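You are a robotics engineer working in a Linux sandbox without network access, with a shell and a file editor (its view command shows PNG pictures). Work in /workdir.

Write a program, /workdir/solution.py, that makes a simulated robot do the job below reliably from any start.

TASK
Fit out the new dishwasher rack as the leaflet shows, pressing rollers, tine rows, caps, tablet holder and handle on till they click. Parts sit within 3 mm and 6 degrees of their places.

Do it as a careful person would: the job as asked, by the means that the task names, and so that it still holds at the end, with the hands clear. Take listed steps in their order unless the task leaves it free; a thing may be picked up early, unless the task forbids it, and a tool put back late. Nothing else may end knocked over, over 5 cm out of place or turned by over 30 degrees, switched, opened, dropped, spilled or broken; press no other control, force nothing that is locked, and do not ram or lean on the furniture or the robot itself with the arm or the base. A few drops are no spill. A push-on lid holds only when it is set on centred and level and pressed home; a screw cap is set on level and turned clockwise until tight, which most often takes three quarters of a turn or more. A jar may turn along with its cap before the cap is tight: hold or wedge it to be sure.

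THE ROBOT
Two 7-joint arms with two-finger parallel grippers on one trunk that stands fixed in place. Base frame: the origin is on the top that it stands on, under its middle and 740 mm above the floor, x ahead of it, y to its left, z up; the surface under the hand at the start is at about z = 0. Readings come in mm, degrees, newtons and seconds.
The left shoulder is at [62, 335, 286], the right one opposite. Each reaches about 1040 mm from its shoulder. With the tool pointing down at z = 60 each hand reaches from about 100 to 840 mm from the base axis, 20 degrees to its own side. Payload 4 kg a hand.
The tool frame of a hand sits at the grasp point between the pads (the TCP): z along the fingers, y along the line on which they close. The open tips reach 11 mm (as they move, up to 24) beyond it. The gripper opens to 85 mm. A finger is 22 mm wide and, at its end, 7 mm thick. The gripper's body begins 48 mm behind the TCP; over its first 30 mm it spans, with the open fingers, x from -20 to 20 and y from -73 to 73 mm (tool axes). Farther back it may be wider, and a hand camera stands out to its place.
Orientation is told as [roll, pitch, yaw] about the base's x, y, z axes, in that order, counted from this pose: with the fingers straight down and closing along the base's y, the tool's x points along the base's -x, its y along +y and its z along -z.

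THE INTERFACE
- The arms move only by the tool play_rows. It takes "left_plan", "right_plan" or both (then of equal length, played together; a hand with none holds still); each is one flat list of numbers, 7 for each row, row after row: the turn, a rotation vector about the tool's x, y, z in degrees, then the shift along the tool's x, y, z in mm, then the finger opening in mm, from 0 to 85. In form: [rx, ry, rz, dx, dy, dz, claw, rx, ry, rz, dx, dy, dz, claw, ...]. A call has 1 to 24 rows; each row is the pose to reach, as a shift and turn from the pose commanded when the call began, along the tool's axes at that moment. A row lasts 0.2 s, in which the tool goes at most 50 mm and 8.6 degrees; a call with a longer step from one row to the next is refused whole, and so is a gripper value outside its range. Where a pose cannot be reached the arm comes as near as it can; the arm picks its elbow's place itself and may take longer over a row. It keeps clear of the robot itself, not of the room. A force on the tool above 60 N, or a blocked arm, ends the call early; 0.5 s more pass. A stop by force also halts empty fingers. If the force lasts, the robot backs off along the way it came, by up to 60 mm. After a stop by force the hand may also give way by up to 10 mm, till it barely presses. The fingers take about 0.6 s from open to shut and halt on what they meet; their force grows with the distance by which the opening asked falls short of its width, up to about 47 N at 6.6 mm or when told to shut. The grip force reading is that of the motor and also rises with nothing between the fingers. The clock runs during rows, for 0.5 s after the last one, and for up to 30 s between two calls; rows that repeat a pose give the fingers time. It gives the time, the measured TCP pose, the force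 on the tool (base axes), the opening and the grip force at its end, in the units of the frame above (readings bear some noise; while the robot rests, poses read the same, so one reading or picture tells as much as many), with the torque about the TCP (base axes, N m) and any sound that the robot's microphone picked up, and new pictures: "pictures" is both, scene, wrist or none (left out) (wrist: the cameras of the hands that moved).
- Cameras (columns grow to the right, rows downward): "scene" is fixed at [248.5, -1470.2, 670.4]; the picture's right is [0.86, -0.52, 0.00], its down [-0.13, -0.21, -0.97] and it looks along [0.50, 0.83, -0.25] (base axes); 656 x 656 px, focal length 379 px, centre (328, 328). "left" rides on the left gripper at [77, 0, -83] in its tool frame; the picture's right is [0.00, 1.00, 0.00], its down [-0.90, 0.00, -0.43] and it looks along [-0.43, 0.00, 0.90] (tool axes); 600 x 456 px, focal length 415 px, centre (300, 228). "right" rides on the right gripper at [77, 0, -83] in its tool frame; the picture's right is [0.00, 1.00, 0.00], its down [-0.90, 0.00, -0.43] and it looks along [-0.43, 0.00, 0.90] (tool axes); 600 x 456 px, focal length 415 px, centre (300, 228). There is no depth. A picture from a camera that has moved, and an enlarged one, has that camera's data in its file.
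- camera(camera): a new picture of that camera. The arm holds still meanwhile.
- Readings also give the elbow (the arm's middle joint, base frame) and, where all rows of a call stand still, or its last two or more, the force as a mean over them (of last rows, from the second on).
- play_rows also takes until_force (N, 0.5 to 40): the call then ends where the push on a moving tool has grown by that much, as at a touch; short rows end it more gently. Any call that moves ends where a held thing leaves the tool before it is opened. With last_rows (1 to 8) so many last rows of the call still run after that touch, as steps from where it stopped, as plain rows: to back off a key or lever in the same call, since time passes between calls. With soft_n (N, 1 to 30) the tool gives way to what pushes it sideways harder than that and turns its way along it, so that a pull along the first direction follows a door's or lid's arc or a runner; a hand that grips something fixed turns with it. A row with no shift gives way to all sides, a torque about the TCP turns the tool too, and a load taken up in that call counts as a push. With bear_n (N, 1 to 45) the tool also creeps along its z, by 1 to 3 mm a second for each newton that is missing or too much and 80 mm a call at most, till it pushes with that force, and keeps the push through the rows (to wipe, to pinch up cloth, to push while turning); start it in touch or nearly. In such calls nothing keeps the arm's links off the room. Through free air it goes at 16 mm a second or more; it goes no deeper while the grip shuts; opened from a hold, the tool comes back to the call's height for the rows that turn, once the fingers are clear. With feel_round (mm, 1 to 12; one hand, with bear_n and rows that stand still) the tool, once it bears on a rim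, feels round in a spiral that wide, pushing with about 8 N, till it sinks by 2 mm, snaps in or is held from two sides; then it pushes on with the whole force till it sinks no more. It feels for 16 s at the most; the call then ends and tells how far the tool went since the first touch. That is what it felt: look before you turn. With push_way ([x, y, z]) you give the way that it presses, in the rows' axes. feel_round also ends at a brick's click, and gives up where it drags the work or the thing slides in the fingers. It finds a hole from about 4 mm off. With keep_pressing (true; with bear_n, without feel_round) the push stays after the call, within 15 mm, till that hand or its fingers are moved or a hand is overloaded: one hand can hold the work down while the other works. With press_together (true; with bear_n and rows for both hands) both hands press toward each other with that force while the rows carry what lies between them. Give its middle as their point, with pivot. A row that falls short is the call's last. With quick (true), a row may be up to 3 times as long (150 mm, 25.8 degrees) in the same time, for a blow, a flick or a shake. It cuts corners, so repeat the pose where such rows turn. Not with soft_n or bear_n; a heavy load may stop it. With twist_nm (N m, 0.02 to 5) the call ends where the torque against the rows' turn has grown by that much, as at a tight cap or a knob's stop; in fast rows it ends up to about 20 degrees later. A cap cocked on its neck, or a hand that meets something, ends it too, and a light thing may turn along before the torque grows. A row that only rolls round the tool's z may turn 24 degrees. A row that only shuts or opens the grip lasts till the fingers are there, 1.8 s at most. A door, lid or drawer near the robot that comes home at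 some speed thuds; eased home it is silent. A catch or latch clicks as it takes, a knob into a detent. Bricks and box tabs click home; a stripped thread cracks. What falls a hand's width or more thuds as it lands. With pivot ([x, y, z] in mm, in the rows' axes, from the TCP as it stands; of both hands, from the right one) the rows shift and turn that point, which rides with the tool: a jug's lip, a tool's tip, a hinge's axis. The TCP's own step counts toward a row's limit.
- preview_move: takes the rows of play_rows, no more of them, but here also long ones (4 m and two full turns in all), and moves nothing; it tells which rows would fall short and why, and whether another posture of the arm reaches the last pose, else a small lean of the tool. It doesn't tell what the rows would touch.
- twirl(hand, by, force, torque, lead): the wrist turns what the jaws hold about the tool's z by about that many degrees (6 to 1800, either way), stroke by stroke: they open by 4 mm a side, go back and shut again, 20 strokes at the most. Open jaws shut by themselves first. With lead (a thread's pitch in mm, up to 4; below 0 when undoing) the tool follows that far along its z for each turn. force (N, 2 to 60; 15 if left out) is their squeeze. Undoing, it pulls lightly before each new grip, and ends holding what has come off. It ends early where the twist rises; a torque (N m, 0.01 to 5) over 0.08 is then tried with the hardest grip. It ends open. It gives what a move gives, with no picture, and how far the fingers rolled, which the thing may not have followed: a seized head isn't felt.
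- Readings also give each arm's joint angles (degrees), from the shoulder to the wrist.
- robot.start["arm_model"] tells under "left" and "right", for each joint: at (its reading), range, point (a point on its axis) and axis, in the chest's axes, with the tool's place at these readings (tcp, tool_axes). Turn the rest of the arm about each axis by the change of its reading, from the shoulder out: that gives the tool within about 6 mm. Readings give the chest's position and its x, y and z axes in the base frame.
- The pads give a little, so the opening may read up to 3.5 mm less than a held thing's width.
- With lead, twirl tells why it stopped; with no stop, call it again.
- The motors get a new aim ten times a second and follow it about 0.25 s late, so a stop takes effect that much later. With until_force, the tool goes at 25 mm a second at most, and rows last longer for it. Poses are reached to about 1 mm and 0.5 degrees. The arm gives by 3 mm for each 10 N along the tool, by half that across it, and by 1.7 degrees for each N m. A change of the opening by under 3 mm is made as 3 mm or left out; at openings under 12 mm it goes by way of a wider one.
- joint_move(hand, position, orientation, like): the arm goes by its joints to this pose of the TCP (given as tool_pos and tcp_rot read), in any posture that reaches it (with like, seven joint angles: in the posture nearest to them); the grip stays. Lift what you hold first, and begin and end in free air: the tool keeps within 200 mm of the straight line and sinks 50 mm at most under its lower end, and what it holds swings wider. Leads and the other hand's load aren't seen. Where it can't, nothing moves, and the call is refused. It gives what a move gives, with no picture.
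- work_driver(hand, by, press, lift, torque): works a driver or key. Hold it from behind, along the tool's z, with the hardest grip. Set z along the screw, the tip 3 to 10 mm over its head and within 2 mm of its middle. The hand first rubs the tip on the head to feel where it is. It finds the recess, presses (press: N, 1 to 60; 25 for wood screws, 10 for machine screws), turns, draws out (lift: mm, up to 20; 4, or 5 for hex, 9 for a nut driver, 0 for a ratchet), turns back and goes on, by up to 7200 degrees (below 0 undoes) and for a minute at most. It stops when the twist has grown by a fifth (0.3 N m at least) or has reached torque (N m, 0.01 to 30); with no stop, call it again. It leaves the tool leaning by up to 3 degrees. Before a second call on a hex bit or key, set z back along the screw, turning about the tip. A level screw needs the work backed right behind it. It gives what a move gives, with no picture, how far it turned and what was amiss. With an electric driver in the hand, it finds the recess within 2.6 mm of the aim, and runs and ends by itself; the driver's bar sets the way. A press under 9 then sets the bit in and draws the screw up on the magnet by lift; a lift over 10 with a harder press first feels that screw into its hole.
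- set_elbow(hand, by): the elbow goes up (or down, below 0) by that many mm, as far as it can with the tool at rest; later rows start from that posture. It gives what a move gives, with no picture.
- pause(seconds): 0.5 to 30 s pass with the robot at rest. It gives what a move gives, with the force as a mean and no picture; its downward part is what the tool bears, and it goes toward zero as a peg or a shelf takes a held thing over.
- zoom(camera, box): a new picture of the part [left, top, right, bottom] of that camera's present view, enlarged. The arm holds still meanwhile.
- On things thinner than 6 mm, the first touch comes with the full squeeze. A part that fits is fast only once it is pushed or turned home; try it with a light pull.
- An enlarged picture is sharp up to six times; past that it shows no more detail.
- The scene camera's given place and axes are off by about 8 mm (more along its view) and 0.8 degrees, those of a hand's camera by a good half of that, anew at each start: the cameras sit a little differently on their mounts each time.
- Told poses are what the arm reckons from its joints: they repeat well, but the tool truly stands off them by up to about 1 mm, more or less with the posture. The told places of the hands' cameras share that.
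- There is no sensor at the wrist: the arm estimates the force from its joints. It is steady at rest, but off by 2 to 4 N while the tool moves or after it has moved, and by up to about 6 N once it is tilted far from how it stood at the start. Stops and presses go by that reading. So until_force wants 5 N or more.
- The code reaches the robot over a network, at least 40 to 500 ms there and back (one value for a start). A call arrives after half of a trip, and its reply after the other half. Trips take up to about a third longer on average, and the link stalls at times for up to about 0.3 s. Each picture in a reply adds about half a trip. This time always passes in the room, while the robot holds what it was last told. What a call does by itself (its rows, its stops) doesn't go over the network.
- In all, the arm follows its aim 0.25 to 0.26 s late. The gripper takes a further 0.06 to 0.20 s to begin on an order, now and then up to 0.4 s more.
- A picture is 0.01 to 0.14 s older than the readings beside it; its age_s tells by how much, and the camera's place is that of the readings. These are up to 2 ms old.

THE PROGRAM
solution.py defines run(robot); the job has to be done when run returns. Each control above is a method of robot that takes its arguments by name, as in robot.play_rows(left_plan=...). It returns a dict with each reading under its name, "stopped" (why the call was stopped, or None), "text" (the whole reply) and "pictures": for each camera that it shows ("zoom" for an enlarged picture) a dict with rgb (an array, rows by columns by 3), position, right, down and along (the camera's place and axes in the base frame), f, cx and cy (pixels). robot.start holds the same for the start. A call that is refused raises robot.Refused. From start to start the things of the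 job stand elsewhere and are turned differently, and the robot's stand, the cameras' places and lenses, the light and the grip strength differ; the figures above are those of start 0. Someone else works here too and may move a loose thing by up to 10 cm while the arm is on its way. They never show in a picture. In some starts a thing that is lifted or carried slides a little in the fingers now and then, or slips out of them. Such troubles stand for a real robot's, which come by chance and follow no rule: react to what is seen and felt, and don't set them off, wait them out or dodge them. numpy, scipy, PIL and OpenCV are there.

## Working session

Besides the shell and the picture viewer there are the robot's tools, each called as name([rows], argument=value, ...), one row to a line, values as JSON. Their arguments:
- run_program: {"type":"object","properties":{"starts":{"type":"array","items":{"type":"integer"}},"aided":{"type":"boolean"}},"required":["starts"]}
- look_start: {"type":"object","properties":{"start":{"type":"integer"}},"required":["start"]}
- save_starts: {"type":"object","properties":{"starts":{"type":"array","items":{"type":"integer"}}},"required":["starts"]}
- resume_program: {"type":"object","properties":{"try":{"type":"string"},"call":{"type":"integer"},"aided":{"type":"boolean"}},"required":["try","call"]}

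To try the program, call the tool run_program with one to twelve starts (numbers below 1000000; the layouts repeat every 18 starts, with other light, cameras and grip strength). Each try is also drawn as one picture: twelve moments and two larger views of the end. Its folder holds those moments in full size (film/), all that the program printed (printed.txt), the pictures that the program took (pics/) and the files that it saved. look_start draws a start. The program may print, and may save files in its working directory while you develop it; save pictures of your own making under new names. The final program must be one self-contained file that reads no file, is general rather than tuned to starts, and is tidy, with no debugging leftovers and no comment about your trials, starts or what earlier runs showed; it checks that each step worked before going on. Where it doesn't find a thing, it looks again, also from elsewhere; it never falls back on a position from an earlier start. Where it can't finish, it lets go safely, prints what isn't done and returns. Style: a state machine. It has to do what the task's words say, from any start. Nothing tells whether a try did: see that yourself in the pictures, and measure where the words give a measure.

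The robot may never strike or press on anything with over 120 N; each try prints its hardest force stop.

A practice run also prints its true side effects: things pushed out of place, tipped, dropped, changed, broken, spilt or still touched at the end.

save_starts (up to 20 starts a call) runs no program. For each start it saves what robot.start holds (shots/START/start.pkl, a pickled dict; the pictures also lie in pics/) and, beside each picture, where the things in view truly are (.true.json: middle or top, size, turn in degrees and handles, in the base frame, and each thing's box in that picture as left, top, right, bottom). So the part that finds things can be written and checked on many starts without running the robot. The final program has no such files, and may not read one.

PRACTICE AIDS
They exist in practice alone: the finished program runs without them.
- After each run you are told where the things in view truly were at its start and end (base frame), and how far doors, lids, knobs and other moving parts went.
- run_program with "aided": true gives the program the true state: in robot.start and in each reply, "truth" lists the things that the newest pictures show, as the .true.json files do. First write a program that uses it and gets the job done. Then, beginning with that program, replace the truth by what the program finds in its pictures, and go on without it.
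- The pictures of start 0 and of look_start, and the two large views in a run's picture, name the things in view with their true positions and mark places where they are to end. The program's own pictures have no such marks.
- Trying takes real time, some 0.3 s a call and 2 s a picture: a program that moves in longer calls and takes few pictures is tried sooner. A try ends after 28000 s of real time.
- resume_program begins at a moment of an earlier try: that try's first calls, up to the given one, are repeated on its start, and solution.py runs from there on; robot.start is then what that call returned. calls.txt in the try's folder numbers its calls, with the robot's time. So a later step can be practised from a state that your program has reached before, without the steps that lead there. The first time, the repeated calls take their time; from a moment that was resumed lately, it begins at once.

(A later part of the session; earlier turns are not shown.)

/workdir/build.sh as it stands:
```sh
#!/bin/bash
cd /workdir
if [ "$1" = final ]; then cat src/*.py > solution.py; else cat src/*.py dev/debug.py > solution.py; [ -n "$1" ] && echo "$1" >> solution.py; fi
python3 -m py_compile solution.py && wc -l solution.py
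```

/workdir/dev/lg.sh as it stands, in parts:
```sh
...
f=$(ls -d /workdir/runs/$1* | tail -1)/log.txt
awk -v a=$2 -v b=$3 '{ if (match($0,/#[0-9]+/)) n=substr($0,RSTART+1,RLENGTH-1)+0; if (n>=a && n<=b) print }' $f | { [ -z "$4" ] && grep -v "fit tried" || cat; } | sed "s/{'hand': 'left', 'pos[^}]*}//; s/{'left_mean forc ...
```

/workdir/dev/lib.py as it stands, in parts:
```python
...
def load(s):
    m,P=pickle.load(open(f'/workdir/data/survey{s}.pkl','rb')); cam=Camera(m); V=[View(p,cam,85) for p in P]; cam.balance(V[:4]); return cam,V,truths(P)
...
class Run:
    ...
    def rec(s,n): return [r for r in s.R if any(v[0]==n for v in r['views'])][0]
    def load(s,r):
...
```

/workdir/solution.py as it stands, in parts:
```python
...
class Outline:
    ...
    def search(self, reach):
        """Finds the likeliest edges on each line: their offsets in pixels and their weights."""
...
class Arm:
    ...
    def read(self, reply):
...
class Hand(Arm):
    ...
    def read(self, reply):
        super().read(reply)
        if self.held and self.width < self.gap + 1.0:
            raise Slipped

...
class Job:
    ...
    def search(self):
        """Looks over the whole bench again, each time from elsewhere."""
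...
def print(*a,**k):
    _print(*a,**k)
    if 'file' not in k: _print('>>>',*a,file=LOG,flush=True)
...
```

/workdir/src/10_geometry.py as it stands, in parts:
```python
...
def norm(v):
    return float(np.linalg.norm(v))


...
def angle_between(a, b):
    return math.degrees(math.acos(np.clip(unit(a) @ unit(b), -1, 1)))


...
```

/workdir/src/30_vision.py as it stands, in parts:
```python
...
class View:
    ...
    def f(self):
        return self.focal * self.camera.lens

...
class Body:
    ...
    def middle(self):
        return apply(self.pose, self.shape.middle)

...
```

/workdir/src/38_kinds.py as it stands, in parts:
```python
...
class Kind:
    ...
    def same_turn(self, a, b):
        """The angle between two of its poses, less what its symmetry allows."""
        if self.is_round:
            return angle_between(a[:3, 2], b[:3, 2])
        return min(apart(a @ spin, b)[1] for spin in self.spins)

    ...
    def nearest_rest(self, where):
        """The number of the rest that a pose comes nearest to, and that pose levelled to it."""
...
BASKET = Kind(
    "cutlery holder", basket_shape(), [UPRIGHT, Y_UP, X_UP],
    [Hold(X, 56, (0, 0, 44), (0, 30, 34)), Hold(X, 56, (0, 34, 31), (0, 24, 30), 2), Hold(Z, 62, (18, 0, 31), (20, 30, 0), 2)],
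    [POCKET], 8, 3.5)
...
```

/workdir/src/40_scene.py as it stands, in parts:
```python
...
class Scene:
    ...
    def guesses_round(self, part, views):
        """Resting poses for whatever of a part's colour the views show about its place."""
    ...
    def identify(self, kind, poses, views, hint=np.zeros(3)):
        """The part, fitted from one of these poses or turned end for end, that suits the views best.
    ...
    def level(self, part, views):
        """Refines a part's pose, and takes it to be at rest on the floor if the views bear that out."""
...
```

run_program(starts=[61,36,52,62], aided=true)

```text
start 61: the program ran to its end; ended at 584 s after 283 calls; force stops 0; side effects: none; picture: runs/035_start61/film.png
truly, at the start (base frame, mm): wire rack frame middle [459.0, 400.0, 44.0], turned 41.0 degrees; cutlery holder middle [663.0, 529.0, 35.0], turned 45.0 degrees; cutlery divider middle [723.0, 588.0, 45.0], turned 45.0 degrees; tine row middle [371.0, -11.0, 30.0], turned 45.0 degrees; tine row middle [334.0, 26.0, 30.0], turned 45.0 degrees; tine row middle [298.0, 63.0, 30.0], turned 45.0 degrees; tine row middle [261.0, 100.0, 30.0], turned 45.0 degrees; rack handle middle [198.0, 127.0, 15.0], turned 45.0 degrees; roller clip middle [764.0, 410.0, 21.0], turned 45.0 degrees; roller clip middle [803.0, 449.0, 21.0], turned 45.0 degrees; roller clip middle [841.0, 488.0, 21.0], turned 45.0 degrees; roller clip middle [965.0, 544.0, 9.0], turned 60.0 degrees; prong cap middle [460.0, 95.0, 11.0], turned 168.0 degrees; prong cap middle [423.0, 133.0, 11.0], turned -93.0 degrees; prong cap middle [272.0, 173.0, 11.0], turned -123.0 degrees; prong cap middle [451.0, 57.0, 11.0], turned -160.0 degrees
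truly, at the end (base frame, mm): wire rack frame middle [459.0, 399.0, 44.0], turned 41.0 degrees; cutlery holder middle [504.0, 488.0, 41.0], turned 41.0 degrees; cutlery divider middle [505.0, 489.0, 55.0], turned -139.0 degrees; tine row middle [371.0, -11.0, 30.0], turned 45.0 degrees; tine row middle [334.0, 26.0, 30.0], turned 45.0 degrees; tine row middle [298.0, 63.0, 30.0], turned 45.0 degrees; tine row middle [261.0, 100.0, 30.0], turned 45.0 degrees; rack handle middle [526.0, 321.0, 63.0], turned 41.0 degrees; roller clip middle [764.0, 410.0, 21.0], turned 45.0 degrees; roller clip middle [803.0, 449.0, 21.0], turned 45.0 degrees; roller clip middle [841.0, 488.0, 21.0], turned 45.0 degrees; roller clip middle [965.0, 544.0, 9.0], turned 60.0 degrees; tablet holder middle [718.0, 680.0, 18.0], turned 161.0 degrees; leaflet middle [261.0, 549.0, 133.0], turned 46.0 degrees; parts tray middle [757.0, 537.0, 6.0], turned 45.0 degrees
fitted a cutlery holder
cutlery divider: it is not home
fitted a cutlery divider
fitted a handle
a cutlery divider is no longer on its seat
fitted a cutlery divider
the rack is fitted out

start 36: the program ran to its end; ended at 794 s after 371 calls; force stops 0; side effects: none; picture: runs/035_start36/film.png
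truly, at the start (base frame, mm): wire rack frame middle [462.0, 394.0, 44.0], turned 46.0 degrees; cutlery holder middle [663.0, 529.0, 35.0], turned 45.0 degrees; cutlery divider middle [723.0, 588.0, 45.0], turned 45.0 degrees; tine row middle [371.0, -11.0, 30.0], turned 45.0 degrees; tine row middle [334.0, 26.0, 30.0], turned 45.0 degrees; tine row middle [298.0, 63.0, 30.0], turned 45.0 degrees; tine row middle [260.0, 126.0, 12.0], turned -124.0 degrees; rack handle middle [167.0, 130.0, 13.0], turned -143.0 degrees; roller clip middle [764.0, 410.0, 21.0], turned 45.0 degrees; roller clip middle [803.0, 449.0, 21.0], turned 45.0 degrees; roller clip middle [841.0, 488.0, 21.0], turned 45.0 degrees; roller clip middle [945.0, 568.0, 9.0], turned -127.0 degrees; prong cap middle [435.0, 117.0, 11.0], turned 173.0 degrees; prong cap middle [447.0, 68.0, 11.0], turned -172.0 degrees; prong cap middle [522.0, 96.0, 7.0], turned -4.0 degrees; prong cap middle [369.0, 192.0, 11.0], turned -58.0 degrees
truly, at the end (base frame, mm): wire rack frame middle [461.0, 393.0, 44.0], turned 46.0 degrees; cutlery holder middle [499.0, 485.0, 41.0], turned 46.0 degrees; cutlery divider middle [500.0, 486.0, 55.0], turned 46.0 degrees; tine row middle [371.0, -11.0, 30.0], turned 45.0 degrees; tine row middle [334.0, 26.0, 30.0], turned 45.0 degrees; tine row middle [298.0, 63.0, 30.0], turned 45.0 degrees; tine row middle [260.0, 126.0, 12.0], turned -124.0 degrees; rack handle middle [534.0, 320.0, 63.0], turned 46.0 degrees; roller clip middle [765.0, 409.0, 21.0], turned 45.0 degrees; roller clip middle [803.0, 449.0, 21.0], turned 45.0 degrees; roller clip middle [841.0, 488.0, 21.0], turned 45.0 degrees; roller clip middle [945.0, 568.0, 9.0], turned -127.0 degrees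; tablet holder middle [758.0, 656.0, 18.0], turned 93.0 degrees; leaflet middle [282.0, 568.0, 133.0], turned 45.0 degrees; parts tray middle [757.0, 537.0, 6.0], turned 45.0 degrees
fitted a cutlery holder
cutlery divider: it is not home
fitted a cutlery divider
handle: it slipped out
fitted a handle
a cutlery divider is no longer on its seat
fitted a cutlery divider
the rack is fitted out

start 52: the program ran to its end; ended at 577 s after 302 calls; force stops 0; side effects: none; picture: runs/035_start52/film.png
truly, at the start (base frame, mm): wire rack frame middle [494.0, 360.0, 44.0], turned -134.0 degrees; cutlery holder middle [663.0, 529.0, 35.0], turned 45.0 degrees; cutlery divider middle [722.0, 589.0, 45.0], turned 45.0 degrees; tine row middle [371.0, -10.0, 30.0], turned 45.0 degrees; tine row middle [334.0, 26.0, 30.0], turned 45.0 degrees; tine row middle [298.0, 63.0, 30.0], turned 45.0 degrees; tine row middle [261.0, 100.0, 30.0], turned 45.0 degrees; rack handle middle [146.0, 204.0, 9.0], turned 12.0 degrees; roller clip middle [764.0, 410.0, 21.0], turned 45.0 degrees; roller clip middle [802.0, 449.0, 21.0], turned 45.0 degrees; roller clip middle [841.0, 488.0, 21.0], turned 45.0 degrees; roller clip middle [827.0, 690.0, 9.0], turned -146.0 degrees; prong cap middle [427.0, 83.0, 11.0], turned 108.0 degrees; prong cap middle [324.0, 230.0, 11.0], turned -101.0 degrees; prong cap middle [298.0, 187.0, 11.0], turned 118.0 degrees; prong cap middle [385.0, 208.0, 7.0], turned 128.0 degrees
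truly, at the end (base frame, mm): wire rack frame middle [492.0, 364.0, 44.0], turned -134.0 degrees; cutlery holder middle [455.0, 273.0, 41.0], turned 46.0 degrees; cutlery divider middle [455.0, 272.0, 55.0], turned -134.0 degrees; tine row middle [334.0, 26.0, 30.0], turned 45.0 degrees; tine row middle [298.0, 63.0, 30.0], turned 45.0 degrees; tine row middle [261.0, 100.0, 30.0], turned 45.0 degrees; rack handle middle [417.0, 435.0, 63.0], turned -134.0 degrees; roller clip middle [764.0, 410.0, 21.0], turned 45.0 degrees; roller clip middle [802.0, 449.0, 21.0], turned 45.0 degrees; roller clip middle [841.0, 488.0, 21.0], turned 45.0 degrees; roller clip middle [827.0, 690.0, 9.0], turned -146.0 degrees; prong cap middle [385.0, 208.0, 7.0], turned 128.0 degrees; tablet holder middle [966.0, 557.0, 14.0], turned 78.0 degrees; parts tray middle [311.0, 92.0, 6.0], turned 45.0 degrees; leaflet middle [277.0, 576.0, 133.0], turned 48.0 degrees
cutlery holder: it did not go on its seat
fitted a cutlery holder
cutlery divider: it is not home
fitted a cutlery divider
fitted a handle
a cutlery divider is no longer on its seat
fitted a cutlery divider
the rack is fitted out

start 62: the program ran to its end; ended at 649 s after 327 calls; force stops 0; side effects: none; picture: runs/035_start62/film.png
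truly, at the start (base frame, mm): wire rack frame middle [528.0, 311.0, 44.0], turned 124.0 degrees; cutlery holder middle [630.0, 514.0, 35.0], turned 49.0 degrees; cutlery divider middle [685.0, 577.0, 45.0], turned 49.0 degrees; tine row middle [366.0, 1.0, 30.0], turned 49.0 degrees; tine row middle [327.0, 35.0, 30.0], turned 49.0 degrees; tine row middle [287.0, 69.0, 30.0], turned 49.0 degrees; tine row middle [248.0, 103.0, 30.0], turned 49.0 degrees; rack handle middle [224.0, 138.0, 13.0], turned -119.0 degrees; roller clip middle [738.0, 402.0, 21.0], turned 49.0 degrees; roller clip middle [774.0, 444.0, 21.0], turned 49.0 degrees; roller clip middle [810.0, 485.0, 21.0], turned 49.0 degrees; roller clip middle [804.0, 708.0, 9.0], turned -109.0 degrees; prong cap middle [455.0, 108.0, 11.0], turned 151.0 degrees; prong cap middle [277.0, 189.0, 11.0], turned -106.0 degrees; prong cap middle [373.0, 175.0, 11.0], turned 7.0 degrees; prong cap middle [290.0, 232.0, 11.0], turned -61.0 degrees
truly, at the end (base frame, mm): wire rack frame middle [535.0, 311.0, 44.0], turned 125.0 degrees; cutlery holder middle [453.0, 364.0, 41.0], turned -55.0 degrees; cutlery divider middle [454.0, 364.0, 55.0], turned -56.0 degrees; tine row middle [366.0, 1.0, 30.0], turned 49.0 degrees; tine row middle [327.0, 35.0, 30.0], turned 49.0 degrees; tine row middle [287.0, 69.0, 30.0], turned 49.0 degrees; tine row middle [248.0, 103.0, 30.0], turned 49.0 degrees; rack handle middle [619.0, 370.0, 63.0], turned -55.0 degrees; roller clip middle [738.0, 402.0, 21.0], turned 49.0 degrees; roller clip middle [774.0, 444.0, 21.0], turned 49.0 degrees; roller clip middle [810.0, 485.0, 21.0], turned 49.0 degrees; roller clip middle [804.0, 708.0, 9.0], turned -109.0 degrees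; prong cap middle [456.0, 109.0, 11.0], turned 59.0 degrees; prong cap middle [374.0, 173.0, 11.0], turned -81.0 degrees; tablet holder middle [864.0, 503.0, 18.0], turned -30.0 degrees; parts tray middle [299.0, 99.0, 6.0], turned 49.0 degrees
cutlery holder: it did not go on its seat
fitted a cutlery holder
cutlery divider: it is not home
fitted a cutlery divider
fitted a handle
a cutlery divider is no longer on its seat
fitted a cutlery divider
the rack is fitted out
```

```bash
cd /workdir; for s in 52 62; do echo "--- $s"; awk '/== carry/{p=1} p{print} />>> fitted a cutlery holder/{exit}' runs/035_start$s/log.txt | grep -v "fit tried" | sed "s/{'hand': 'left', 'pos[^}]*}//; s/{'left_mean force.*//; s/{'until_force': \([0-9]*\).0}/u\1/; s/{'stopped': .stopped in row \([0-9]*\) (left hand): the force on the tool changed by as much.*/TOUCH row \1/; s/ \+/ /g" | cut -c1-150 | grep -v " join " | head -62; done
```

```text
--- 52
== carry #45 t=109 cpu=20
 #46 play n=3 p[663.5 528.9 166.7] F[ 0.1 0.8 -0.2] w56.1/18 
 #49 camera
 fit held cutlery holder sup 0.82 n76 d[ 0.4 0.2 0. -0.1 -0.1 0.1] at[ 0.4 0.2 32.9] 
 fit follow rack sup 0.91 n647 d[ 0. 0.7 0.3 0. -0.1 -0.1] at[493.9 361.2 44.3] 
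== align #49 t=119 cpu=21
 #50 play u7 n=18 p[457.5 268.5 90. ] F[-1.2 1. 1.4] w56.1/19 
 #51 camera
 fit held cutlery holder sup 0.91 n76 d[ 0.6 0.1 -0.1 0. 0.1 0. ] at[ 0.5 0.1 32.7] 
 fit follow rack sup 0.82 n368 d[ 0.2 -0.2 0.7 0.2 -0.2 -0. ] at[494.1 360.9 44.7] 
== ease_in #51 t=124 cpu=21
 #52 play n=5 p[460.8 274.5 93.6] F[-1. 0.3 -1.7] w56.1/18 
 #53 play n=2 p[459.8 274.9 92.2] F[-0.9 -0.2 -1.3] w56.1/19 
 #54 play n=2 p[460.6 274.5 93.4] F[-0.9 0.2 -1.5] w56.1/18 
 #55 play u7 n=7 p[460.2 274.5 84.4] F[-1. 0.8 0.2] w56.1/19 
 #56 play n=5 p[460.5 280. 85.4] F[-0.9 -1.3 -0.6] w56.1/19 
 #57 play u12 n=11 p[457.8 271. 80.4] F[-0.4 3.5 5.4] w56.1/19 
 #58 play n=3 p[457.9 269.1 78.2] F[0.5 3.7 4.8] w56.1/19 
 #59 play u7 n=6 p[457.5 269.4 76.7] F[1.4 2.6 1. ] w56.1/19 TOUCH row 4
 #60 play u7 n=5 p[457.8 268.4 76.8] F[0.6 1.7 0.7] w56.1/18 TOUCH row 4
== judge #60 t=138 cpu=21
 #61 camera
 fit held cutlery holder sup 0.85 n66 d[ 1.8 0. -1. -0.1 2.8 -0.5] at[ 0.3 -0. 31.9] 
 fit follow rack sup 0.81 n269 d[-2.3 3.1 0.4 0.2 -0.1 0.3] at[491.8 364. 44.4] 
 off goal j [ 0.6 -1.3 4. -1.9 -2. 0.1] 
== retry #61 t=138 cpu=21
 #62 play n=11 p[457.9 267.4 168.7] F[ 0.2 0.1 -0.6] w56.1/18 
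>>> cutlery holder: it did not go on its seat
== replan #62 t=141 cpu=21
== carry #62 t=141 cpu=21
 #65 camera
 fit held cutlery holder sup 0.86 n90 d[ 2.8 0.4 -0.3 -0.4 4.5 -0.4] at[ 0.4 0.1 32.6] 
 fit follow rack sup 0.92 n573 d[-0.2 -0.8 0.1 0.2 -0. -0.1] at[491.8 363.2 44.1] 
== align #65 t=152 cpu=21
 #66 play u7 n=18 p[454.9 271.7 89.3] F[0.1 0. 0. ] w56.1/18 
 #67 camera
 fit held cutlery holder sup 0.87 n88 d[ 3. 0.8 -0.3 -0.9 3.8 -0.4] at[ 0.9 0.3 32.6] 
 fit follow rack sup 0.83 n289 d[ 0.4 -0.2 0.2 0.2 -0.1 0.1] at[492.1 363. 44.2] 
== ease_in #67 t=156 cpu=22
 #68 play n=5 p[458.8 276.7 92. ] F[-0.1 0.1 -1.2] w56.1/18 
 #69 play n=2 p[458.1 277.4 92. ] F[ 0.3 1. -1.5] w56.1/19 
 #70 play n=2 p[458.2 276.7 92.1] F[-0.7 1.2 -1.1] w56.1/19 
 #71 play u7 n=7 p[458.6 277.3 84.5] F[-1.6 0.6 0.4] w56.1/19 
 #72 play n=5 p[458.3 281.6 84.3] F[-0.8 -0.7 -2.2] w56.1/19 
 #73 play u12 n=10 p[455.2 273. 78. ] F[-1. 1. 0.6] w56.1/19 
 #74 play n=2 p[456.1 271.3 76.5] F[-1.1 1.5 -0.2] w56.1/19 
 #75 play u7 n=6 p[456.2 271.5 73.5] F[-3. 2.4 4.2] w56.1/19 
== judge #75 t=169 cpu=22
 #76 camera
 fit held cutlery holder sup 0.85 n65 d[ 1.5 -0.5 -1. 0.4 2.5 0.4] at[ 0.1 -0.3 31.9] 
 fit follow rack sup 0.79 n257 d[-0.4 1.4 0. 0.1 -0.1 -0.2] at[491.7 364.5 44. ] 
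 off goal j [ 1.1 -0.7 0.8 -1.8 -0.4 -0.4] 
== release #76 t=169 cpu=22
 #77 play n=1 p[456.1 271.5 73.4] F[-1.2 1.8 0.1] w66.0/0 
 #78 play n=5 p[456.1 271.1 96.2] F[ 1.4 -0.9 -0.7] w66.0/0 
 #79 play n=3 p[456.4 272.2 134.3] F[0.1 1. 1. ] w66.0/0 
 #80 play n=1 p[456.7 272.3 133.1] F[-0.4 1.6 1.3] w85.1/0 
== verify #80 t=174 cpu=22
 #82 camera
 #86 camera
 fit follow rack sup 0.80 n1658 d[-0.2 0.1 0.2 0.1 -0.1 -0.2] at[491.5 364.6 44.2] 
 fit verify cutlery holder sup 0.80 n196 d[ 0.5 0.1 0.3 0.5 -0.1 0.1] at[456.4 271.2 41.1] 
--- 62
== carry #43 t=108 cpu=18
 #44 play n=3 p[629.7 514.5 165.9] F[ 1.3 -0.9 -0.9] w55.9/16 
 #46 camera
 fit held cutlery holder sup 0.89 n92 d[ 0.3 0.2 4.9 -0.2 -0. 0. ] at[ 0.3 0.1 37.7] 
 fit follow rack sup 0.93 n641 d[ 0.5 0.2 0.2 -0. -0.1 0.1] at[529. 311.9 44.2] 
== align #46 t=115 cpu=18
 #47 play u7 n=17 p[445.5 366.9 94.2] F[ 0.7 -1.4 1.3] w55.9/16 
 #48 camera
 fit held cutlery holder sup 0.95 n91 d[ 0.3 0.2 4.8 -0.1 0. 0. ] at[ 0.3 0.1 37.6] 
 fit follow rack sup 0.87 n336 d[ 0.1 -0. 0.6 -0.1 -0.1 0. ] at[529. 311.9 44.6] 
== ease_in #48 t=119 cpu=18
 #49 play n=5 p[451.4 362.4 97.8] F[ 1.2 -1.6 0.8] w55.9/17 
 #50 play n=2 p[451.6 362.4 98. ] F[ 0.2 -1.7 0.2] w55.9/16 
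 #51 play u7 n=7 p[451.6 362.4 90. ] F[-1.4 -1.8 1.6] w55.9/16 
 #52 play n=5 p[458.1 361.5 89.7] F[ 0.7 -0.1 0.6] w55.9/17 
 #53 play u12 n=11 p[447.9 366.7 87.2] F[ 2.9 -2. 6.7] w55.9/17 
 #54 play n=3 p[448.4 366.1 86.4] F[ 5.1 -1.4 10.6] w55.9/17 
 #55 play u7 n=8 p[448.3 366.1 86.2] F[-0.9 -1.4 -1. ] w55.9/17 TOUCH row 3
 #56 play u7 n=8 p[448.7 366. 86.2] F[ 0.2 -0.4 0.3] w55.9/17 TOUCH row 3
== judge #56 t=133 cpu=18
 #57 camera
 fit held cutlery holder sup 0.95 n74 d[-1. -0.1 3.6 0.2 -0.8 -0.1] at[-0.6 -0. 36.5] 
 fit follow rack sup 0.86 n324 d[ 5. -0.5 0.7 -0.2 -0.1 1.1] at[534. 311.5 44.7] 
 off goal j [-0.8 1. 8.3 -0.1 0.5 -1. ] 
== retry #57 t=133 cpu=18
 #58 play n=10 p[448.3 365.7 175.7] F[-0.1 -1.4 1.4] w55.9/17 
>>> cutlery holder: it did not go on its seat
== replan #58 t=136 cpu=18
== carry #58 t=136 cpu=19
 #60 camera
 fit held cutlery holder sup 0.89 n73 d[-1.1 -0.1 3.8 0.2 -0.8 -0.1] at[-0.6 -0. 36.6] 
 fit follow rack sup 0.92 n676 d[ 0.1 -0.3 0.3 -0. -0.1 0. ] at[534.1 311.1 44.3] 
== align #60 t=137 cpu=19
 #61 play u7 n=18 p[449.2 364. 93.4] F[ 0.5 -0.1 -0.4] w55.9/17 
 #62 camera
 fit held cutlery holder sup 0.95 n73 d[-1. -0. 3.7 0.1 -0.8 -0.1] at[-0.6 0. 36.5] 
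 fit follow rack sup 0.85 n374 d[ 0.2 0.2 0.7 -0.2 -0.1 -0. ] at[534.3 311.4 44.7] 
== ease_in #62 t=142 cpu=19
 #63 play n=5 p[456.6 361.7 97.1] F[ 0.1 -0.9 -1. ] w55.9/16 
 #64 play n=2 p[456.7 360.9 97. ] F[-0.3 0.3 -2.3] w55.9/17 
 #65 play n=2 p[456.4 360.9 96.7] F[ 1.1 -1.6 -0.5] w55.9/17 
 #66 play u7 n=7 p[455.4 360.7 88.7] F[ 0.5 -0.6 2.7] w55.9/16 
 #67 play n=6 p[461.2 360.3 89.1] F[-3.5 -1. -0.2] w55.9/16 
 #68 play u12 n=11 p[452.8 364.6 82.4] F[-0.1 -1.6 -0.8] w55.9/17 
 #69 play n=2 p[450. 364.9 82.2] F[ 1.6 0.8 -0.3] w55.9/16 
 #70 play u7 n=6 p[450.4 364.8 78.3] F[-1.8 -0.5 1.9] w55.9/16 TOUCH row 5
== judge #70 t=156 cpu=19
 #71 camera
 fit held cutlery holder sup 0.91 n55 d[-0.9 -0.1 3.5 0.2 -0.8 -0.1] at[-0.4 -0. 36.4] 
 fit follow rack sup 0.88 n307 d[ 1. -0.3 0.8 -0.2 -0.1 -0.1] at[535.3 311.1 44.8] 
 off goal j [-0.5 0.2 0.5 0. 0.1 -0.2] 
== release #71 t=156 cpu=19
 #72 play n=1 p[450.4 364.8 78.2] F[-1.6 -0.6 1.6] w66.5/0 
 #73 play n=5 p[449.8 364.7 103.5] F[1.2 0.9 0.1] w66.5/0 
 #74 play n=3 p[450. 365. 137.8] F[ 1. -1.1 -1.2] w66.5/0 
 #75 play n=1 p[450. 365.1 137.8] F[ 0.9 -1.1 -1.3] w85.2/0 
== verify #75 t=161 cpu=19
 #77 camera
 #80 camera
 fit follow rack sup 0.86 n1768 d[ 0.3 -0.5 0.1 -0. -0.1 -0. ] at[535.6 310.5 44.1] 
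 fit verify cutlery holder sup 0.91 n160 d[-0.4 -0.6 -1.1 -0.1 -0.3 -0. ] at[450.5 363.8 40.3] 
 truth cutlery holder [ 0.5 -0.2 -0.7] 0 mine 0 [10.0, 72.0]
```

```bash
cd /workdir && sed -n 1,96p src/10_geometry.py; cat src/35_finding.py; ./build.sh final; python3 - <<'EOF'
import ast,re
src=open('/workdir/solution.py').read()
tree=ast.parse(src)
names=set()
for n in ast.walk(tree):
    if isinstance(n,(ast.FunctionDef,ast.ClassDef)): names.add(n.name)
for n in tree.body:
    if isinstance(n,ast.Assign):
        for t in n.targets:
            for x in ast.walk(t):
                if isinstance(x,ast.Name): names.add(x.id)
    if isinstance(n,(ast.Import,ast.ImportFrom)):
        for a in n.names: names.add(a.asname or a.name)
print('unused:',[n for n in names if len(re.findall(r'\b'+n+r'\b',src))<2])
attrs={x.attr for x in ast.walk(tree) if isinstance(x,ast.Attribute) and isinstance(x.ctx,ast.Store)}
loads={x.attr for x in ast.walk(tree) if isinstance(x,ast.Attribute) and isinstance(x.ctx,ast.Load)}
print('stored only:',attrs-loads)
print('longest',max(map(len,src.splitlines())), [l for l in src.splitlines() if re.search(r'open\(|truth|pickle|start \d|trial',l)])
EOF
df -h /workdir | tail -1; du -sh runs
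```

```text
"""Fits out a dishwasher rack with the left arm, as a state machine.

The hand camera finds the rack and the parts by matching their outlines to models of them. A grasp
planner turns each part upright, sets it on its pegs and presses it home, in the leaflet's order.
Lengths are in mm, angles in degrees, forces in N; a pose is a 4 x 4 matrix.
"""
import copy
import functools
import itertools
import math

import cv2
import numpy as np
from scipy.ndimage import maximum_filter1d
from scipy.spatial.transform import Rotation

X, Y, Z = np.eye(3)


# ---------------------------------------------------------------- geometry

def unit(v):
    v = np.asarray(v, float)
    return v / np.maximum(np.linalg.norm(v, axis=-1, keepdims=True), 1e-9)


def norm(v):
    return float(np.linalg.norm(v))


def turn(axis, degrees=None):
    """The rotation about an axis; without an angle, the axis is a rotation vector in radians."""
    v = np.asarray(axis, float) if degrees is None else unit(axis) * math.radians(degrees)
    return cv2.Rodrigues(v)[0]


def turn_vector(rotation):
    return Rotation.from_matrix(rotation).as_rotvec()


def angle_between(a, b):
    return math.degrees(math.acos(np.clip(unit(a) @ unit(b), -1, 1)))


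def turn_onto(a, b):
    """The shortest rotation that takes direction a to direction b."""
    axis = np.cross(a, b)
    if norm(axis) < 1e-6:
        axis = frame_along(a)[:, 0]
    return turn(axis, angle_between(a, b))


def frame_along(axis):
    z = unit(axis)
    x = unit(np.cross(Y if abs(z[1]) < 0.9 else Z, z))
    return np.column_stack([x, np.cross(z, x), z])


def pose(position=(0, 0, 0), rotation=None):
    m = np.eye(4)
    m[:3, 3] = position
    if rotation is not None:
        m[:3, :3] = rotation
    return m


def inverse(m):
    return pose(-m[:3, :3].T @ m[:3, 3], m[:3, :3].T)


def apply(m, points):
    return np.asarray(points, float) @ m[:3, :3].T + m[:3, 3]


def placed(poses, points):
    """The points as each of many poses puts them."""
    return points @ poses[:, :3, :3].transpose(0, 2, 1).astype(np.float32) + poses[:, None, :3, 3].astype(np.float32)


def shifted(m, by):
    return pose(by) @ m


def nudged(m, step):
    """A pose after a shift and a turn about its own origin, both along the outer frame's axes."""
    return pose(m[:3, 3] + step[:3], turn(step[3:]) @ m[:3, :3])


def difference(a, b):
    """The step that takes pose b to pose a."""
    return np.r_[a[:3, 3] - b[:3, 3], turn_vector(a[:3, :3] @ b[:3, :3].T)]


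def apart(a, b):
    """The distance and the angle between two poses."""
    step = difference(a, b)


# ---------------------------------------------------------------- finding the large things

MAP_CELL = 2.5
STANDING = np.array([20, 20, 0.4, 0.15, 0.15, 8])


def standing(where):
    """The nearest pose that stands flat on the bench."""
    return pose(where[:3, 3] * [1, 1, 0], turn(Z, heading(where[:3, 0])))


def bench_map(views, colour, height):
    """How well each spot of the bench, as the views show it at this height, suits a colour."""
    ticks = [np.arange(low - 250, high + 250, MAP_CELL) for low, high in zip(BENCH_LOW, BENCH_HIGH)]
    spots = np.stack([*np.meshgrid(*ticks), np.full((len(ticks[1]), len(ticks[0])), height)], -1) @ BENCH_AXES.T
    total, count = 0.0, 0.3
    for view in views:
        pixels = view.project(spots)[0].astype(np.float32)
        clear = (~view.covered(view.foreground, 4)).astype(np.float32)
        total = total + cv2.remap(view.suits(colour) * clear, pixels, None, cv2.INTER_LINEAR)
        count = count + cv2.remap(clear, pixels, None, cv2.INTER_LINEAR)
    return (total / count).astype(np.float32), spots


def likely_places(views, colour, height, footprint, yaws, blur, most):
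    """The poses on the bench at which a footprint, given as convex pieces, matches the views best."""
    evidence, spots = bench_map(views, colour, height)
    half = int((np.linalg.norm(footprint[..., :2], axis=-1).max() + 3 * blur) / MAP_CELL)
    evidence = cv2.copyMakeBorder(evidence, *[half] * 4, cv2.BORDER_CONSTANT)
    peaks = []
    for yaw in yaws:
        stencil = silhouette((footprint @ turn(Z, yaw).T)[..., :2] / MAP_CELL + half, (2 * half + 1,) * 2)
        score = match_outline(evidence, stencil, blur / MAP_CELL) * on_bench(spots)
        for _ in range(2):
            _, best, _, (column, row) = cv2.minMaxLoc(score)
            peaks.append((best, pose(spots[row, column] * [1, 1, 0], BENCH_AXES @ turn(Z, yaw))))
            cv2.circle(score, (column, row), half, 0, -1)
    places = []
    for _, where in sorted(peaks, key=lambda peak: -peak[0]):
        if len(places) < most and all(apart(where, other) > (80, 0) or apart(where, other)[1] > 30 for other in places):
            places.append(where)
    return places


def fitted(name, shape, places, views, others=(), reaches=(10, 4, 1.5)):
    """A body at each of these places after a fit, the best supported first."""
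    bodies = [Body(name, shape, where, STANDING) for where in places]
    for body in bodies:
        fit(views, [body], others, reaches)
    return sorted(bodies, key=lambda body: -body.support)


def find_rack(views, others=(), yaws=range(0, 360, 4)):
    low = RACK.corners[RACK.corners[..., 2].max(1) < 21]
    places = likely_places(views, "grey", 8.0, low, yaws, 9.0, 4)
    return fitted("rack", RACK, places, views, others, (6, 3, 1.5))[0]


def find_trays(views):
    places = likely_places(views, "green", TRAY_RIM, TRAY.corners, range(-90, 90, 3), 15.0, 4)
    trays = []
    for tray in fitted("tray", TRAY, places, views):
        if tray.support > 0.5 and all(apart(tray.pose, other.pose)[0] > 200 for other in trays):
            trays.append(tray)
    return trays


def find_leaflet(views):
    places = likely_places(views, "white", 15.0, LEAFLET.corners * [1.05, 1, 1], range(-30, 31, 3), 20.0, 2)
    return fitted("leaflet", LEAFLET, places, views, (), (30, 12, 4))[0]
2252 solution.py
unused: ['run']
stored only: set()
longest 134 []
/dev/vda        252G  4.4G   77G   6% /
2.8G	runs
```

```bash
cd /workdir && cat > dev/d4.py <<'EOF'
exec(open('/workdir/dev/lib.py').read())
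np.set_printoptions(precision=1,suppress=True,linewidth=200)
for d in sorted(_g.glob('/workdir/runs/0[23][0-49]_start*')):
    if not _g.glob(d+'/pics/*_left.png') or not _g.glob(d+'/rec.pkl') or d.split('/')[-1]<'029': continue
    run=Run(d.split('/')[-1])
    for r in run.R:
        if r['state']=='inspect' and r['part'] and r['part'][0]=='cutlery holder':
            V,S,part,_=run.load(r)
            if part in S.loose: S.loose.remove(part)
            g=S.guesses_round(part,V); f=S.identify(BASKET,g,V)
            ref=part.pose
            if f: S.loose.append(f); S.level(f,V)
            print(d.split('/')[-1],r['n'],'rest',BASKET.nearest_rest(ref)[0],'up %.0f'%angle_between(ref[:3,2],Z),'->',None if not f else 's%.2f d%.1f a%.1f'%(f.support,norm(f.middle()-part.middle()),BASKET.same_turn(f.pose,ref)),flush=True)
EOF
timeout 550 python3 dev/d4.py
```

```text
031_start19 1244 rest 0 up 0 -> s0.91 d0.2 a0.2
031_start22 1066 rest 0 up 0 -> s0.95 d0.2 a0.2
031_start26 1150 rest 0 up 0 -> s0.94 d0.1 a0.1
031_start28 1073 rest 0 up 0 -> s0.93 d0.2 a0.3
031_start29 1008 rest 0 up 0 -> s0.86 d0.6 a0.1
031_start32 1000 rest 0 up 0 -> s0.89 d0.3 a0.1
031_start33 1074 rest 0 up 0 -> s0.86 d0.2 a0.1
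031_start35 1220 rest 0 up 0 -> s0.90 d0.3 a0.3
032_start36 1500 rest 0 up 0 -> s0.90 d0.3 a0.2
032_start38 1064 rest 0 up 0 -> s0.95 d0.4 a0.2
032_start41 1129 rest 0 up 0 -> s0.81 d0.6 a0.1
032_start42 1051 rest 0 up 0 -> s0.89 d0.2 a0.3
032_start43 1219 rest 0 up 0 -> s0.88 d0.3 a0.3
032_start45 1192 rest 0 up 0 -> s0.97 d0.3 a0.3
032_start48 1148 rest 0 up 0 -> s0.96 d0.2 a0.2
032_start49 1159 rest 0 up 0 -> s0.93 d0.3 a0.2
034_start36 1212 rest 0 up 0 -> s0.89 d0.3 a0.2
034_start39 1281 rest 0 up 0 -> s0.91 d0.4 a0.1
034_start43 1044 rest 0 up 0 -> s0.89 d0.3 a0.3
034_start45 1033 rest 0 up 0 -> s0.95 d0.3 a0.3
034_start45 1062 rest 2 up 79 -> s0.97 d0.4 a2.2
034_start45 1094 rest 1 up 90 -> s0.93 d0.3 a0.3
034_start52 1182 rest 0 up 0 -> s0.89 d0.3 a0.3
034_start60 1118 rest 0 up 0 -> s0.87 d0.1 a0.2
034_start61 1116 rest 0 up 0 -> s0.94 d0.4 a0.3
034_start62 1163 rest 0 up 0 -> s0.94 d0.4 a0.1
034_start62 1195 rest 0 up 0 -> s0.92 d0.4 a0.2
```

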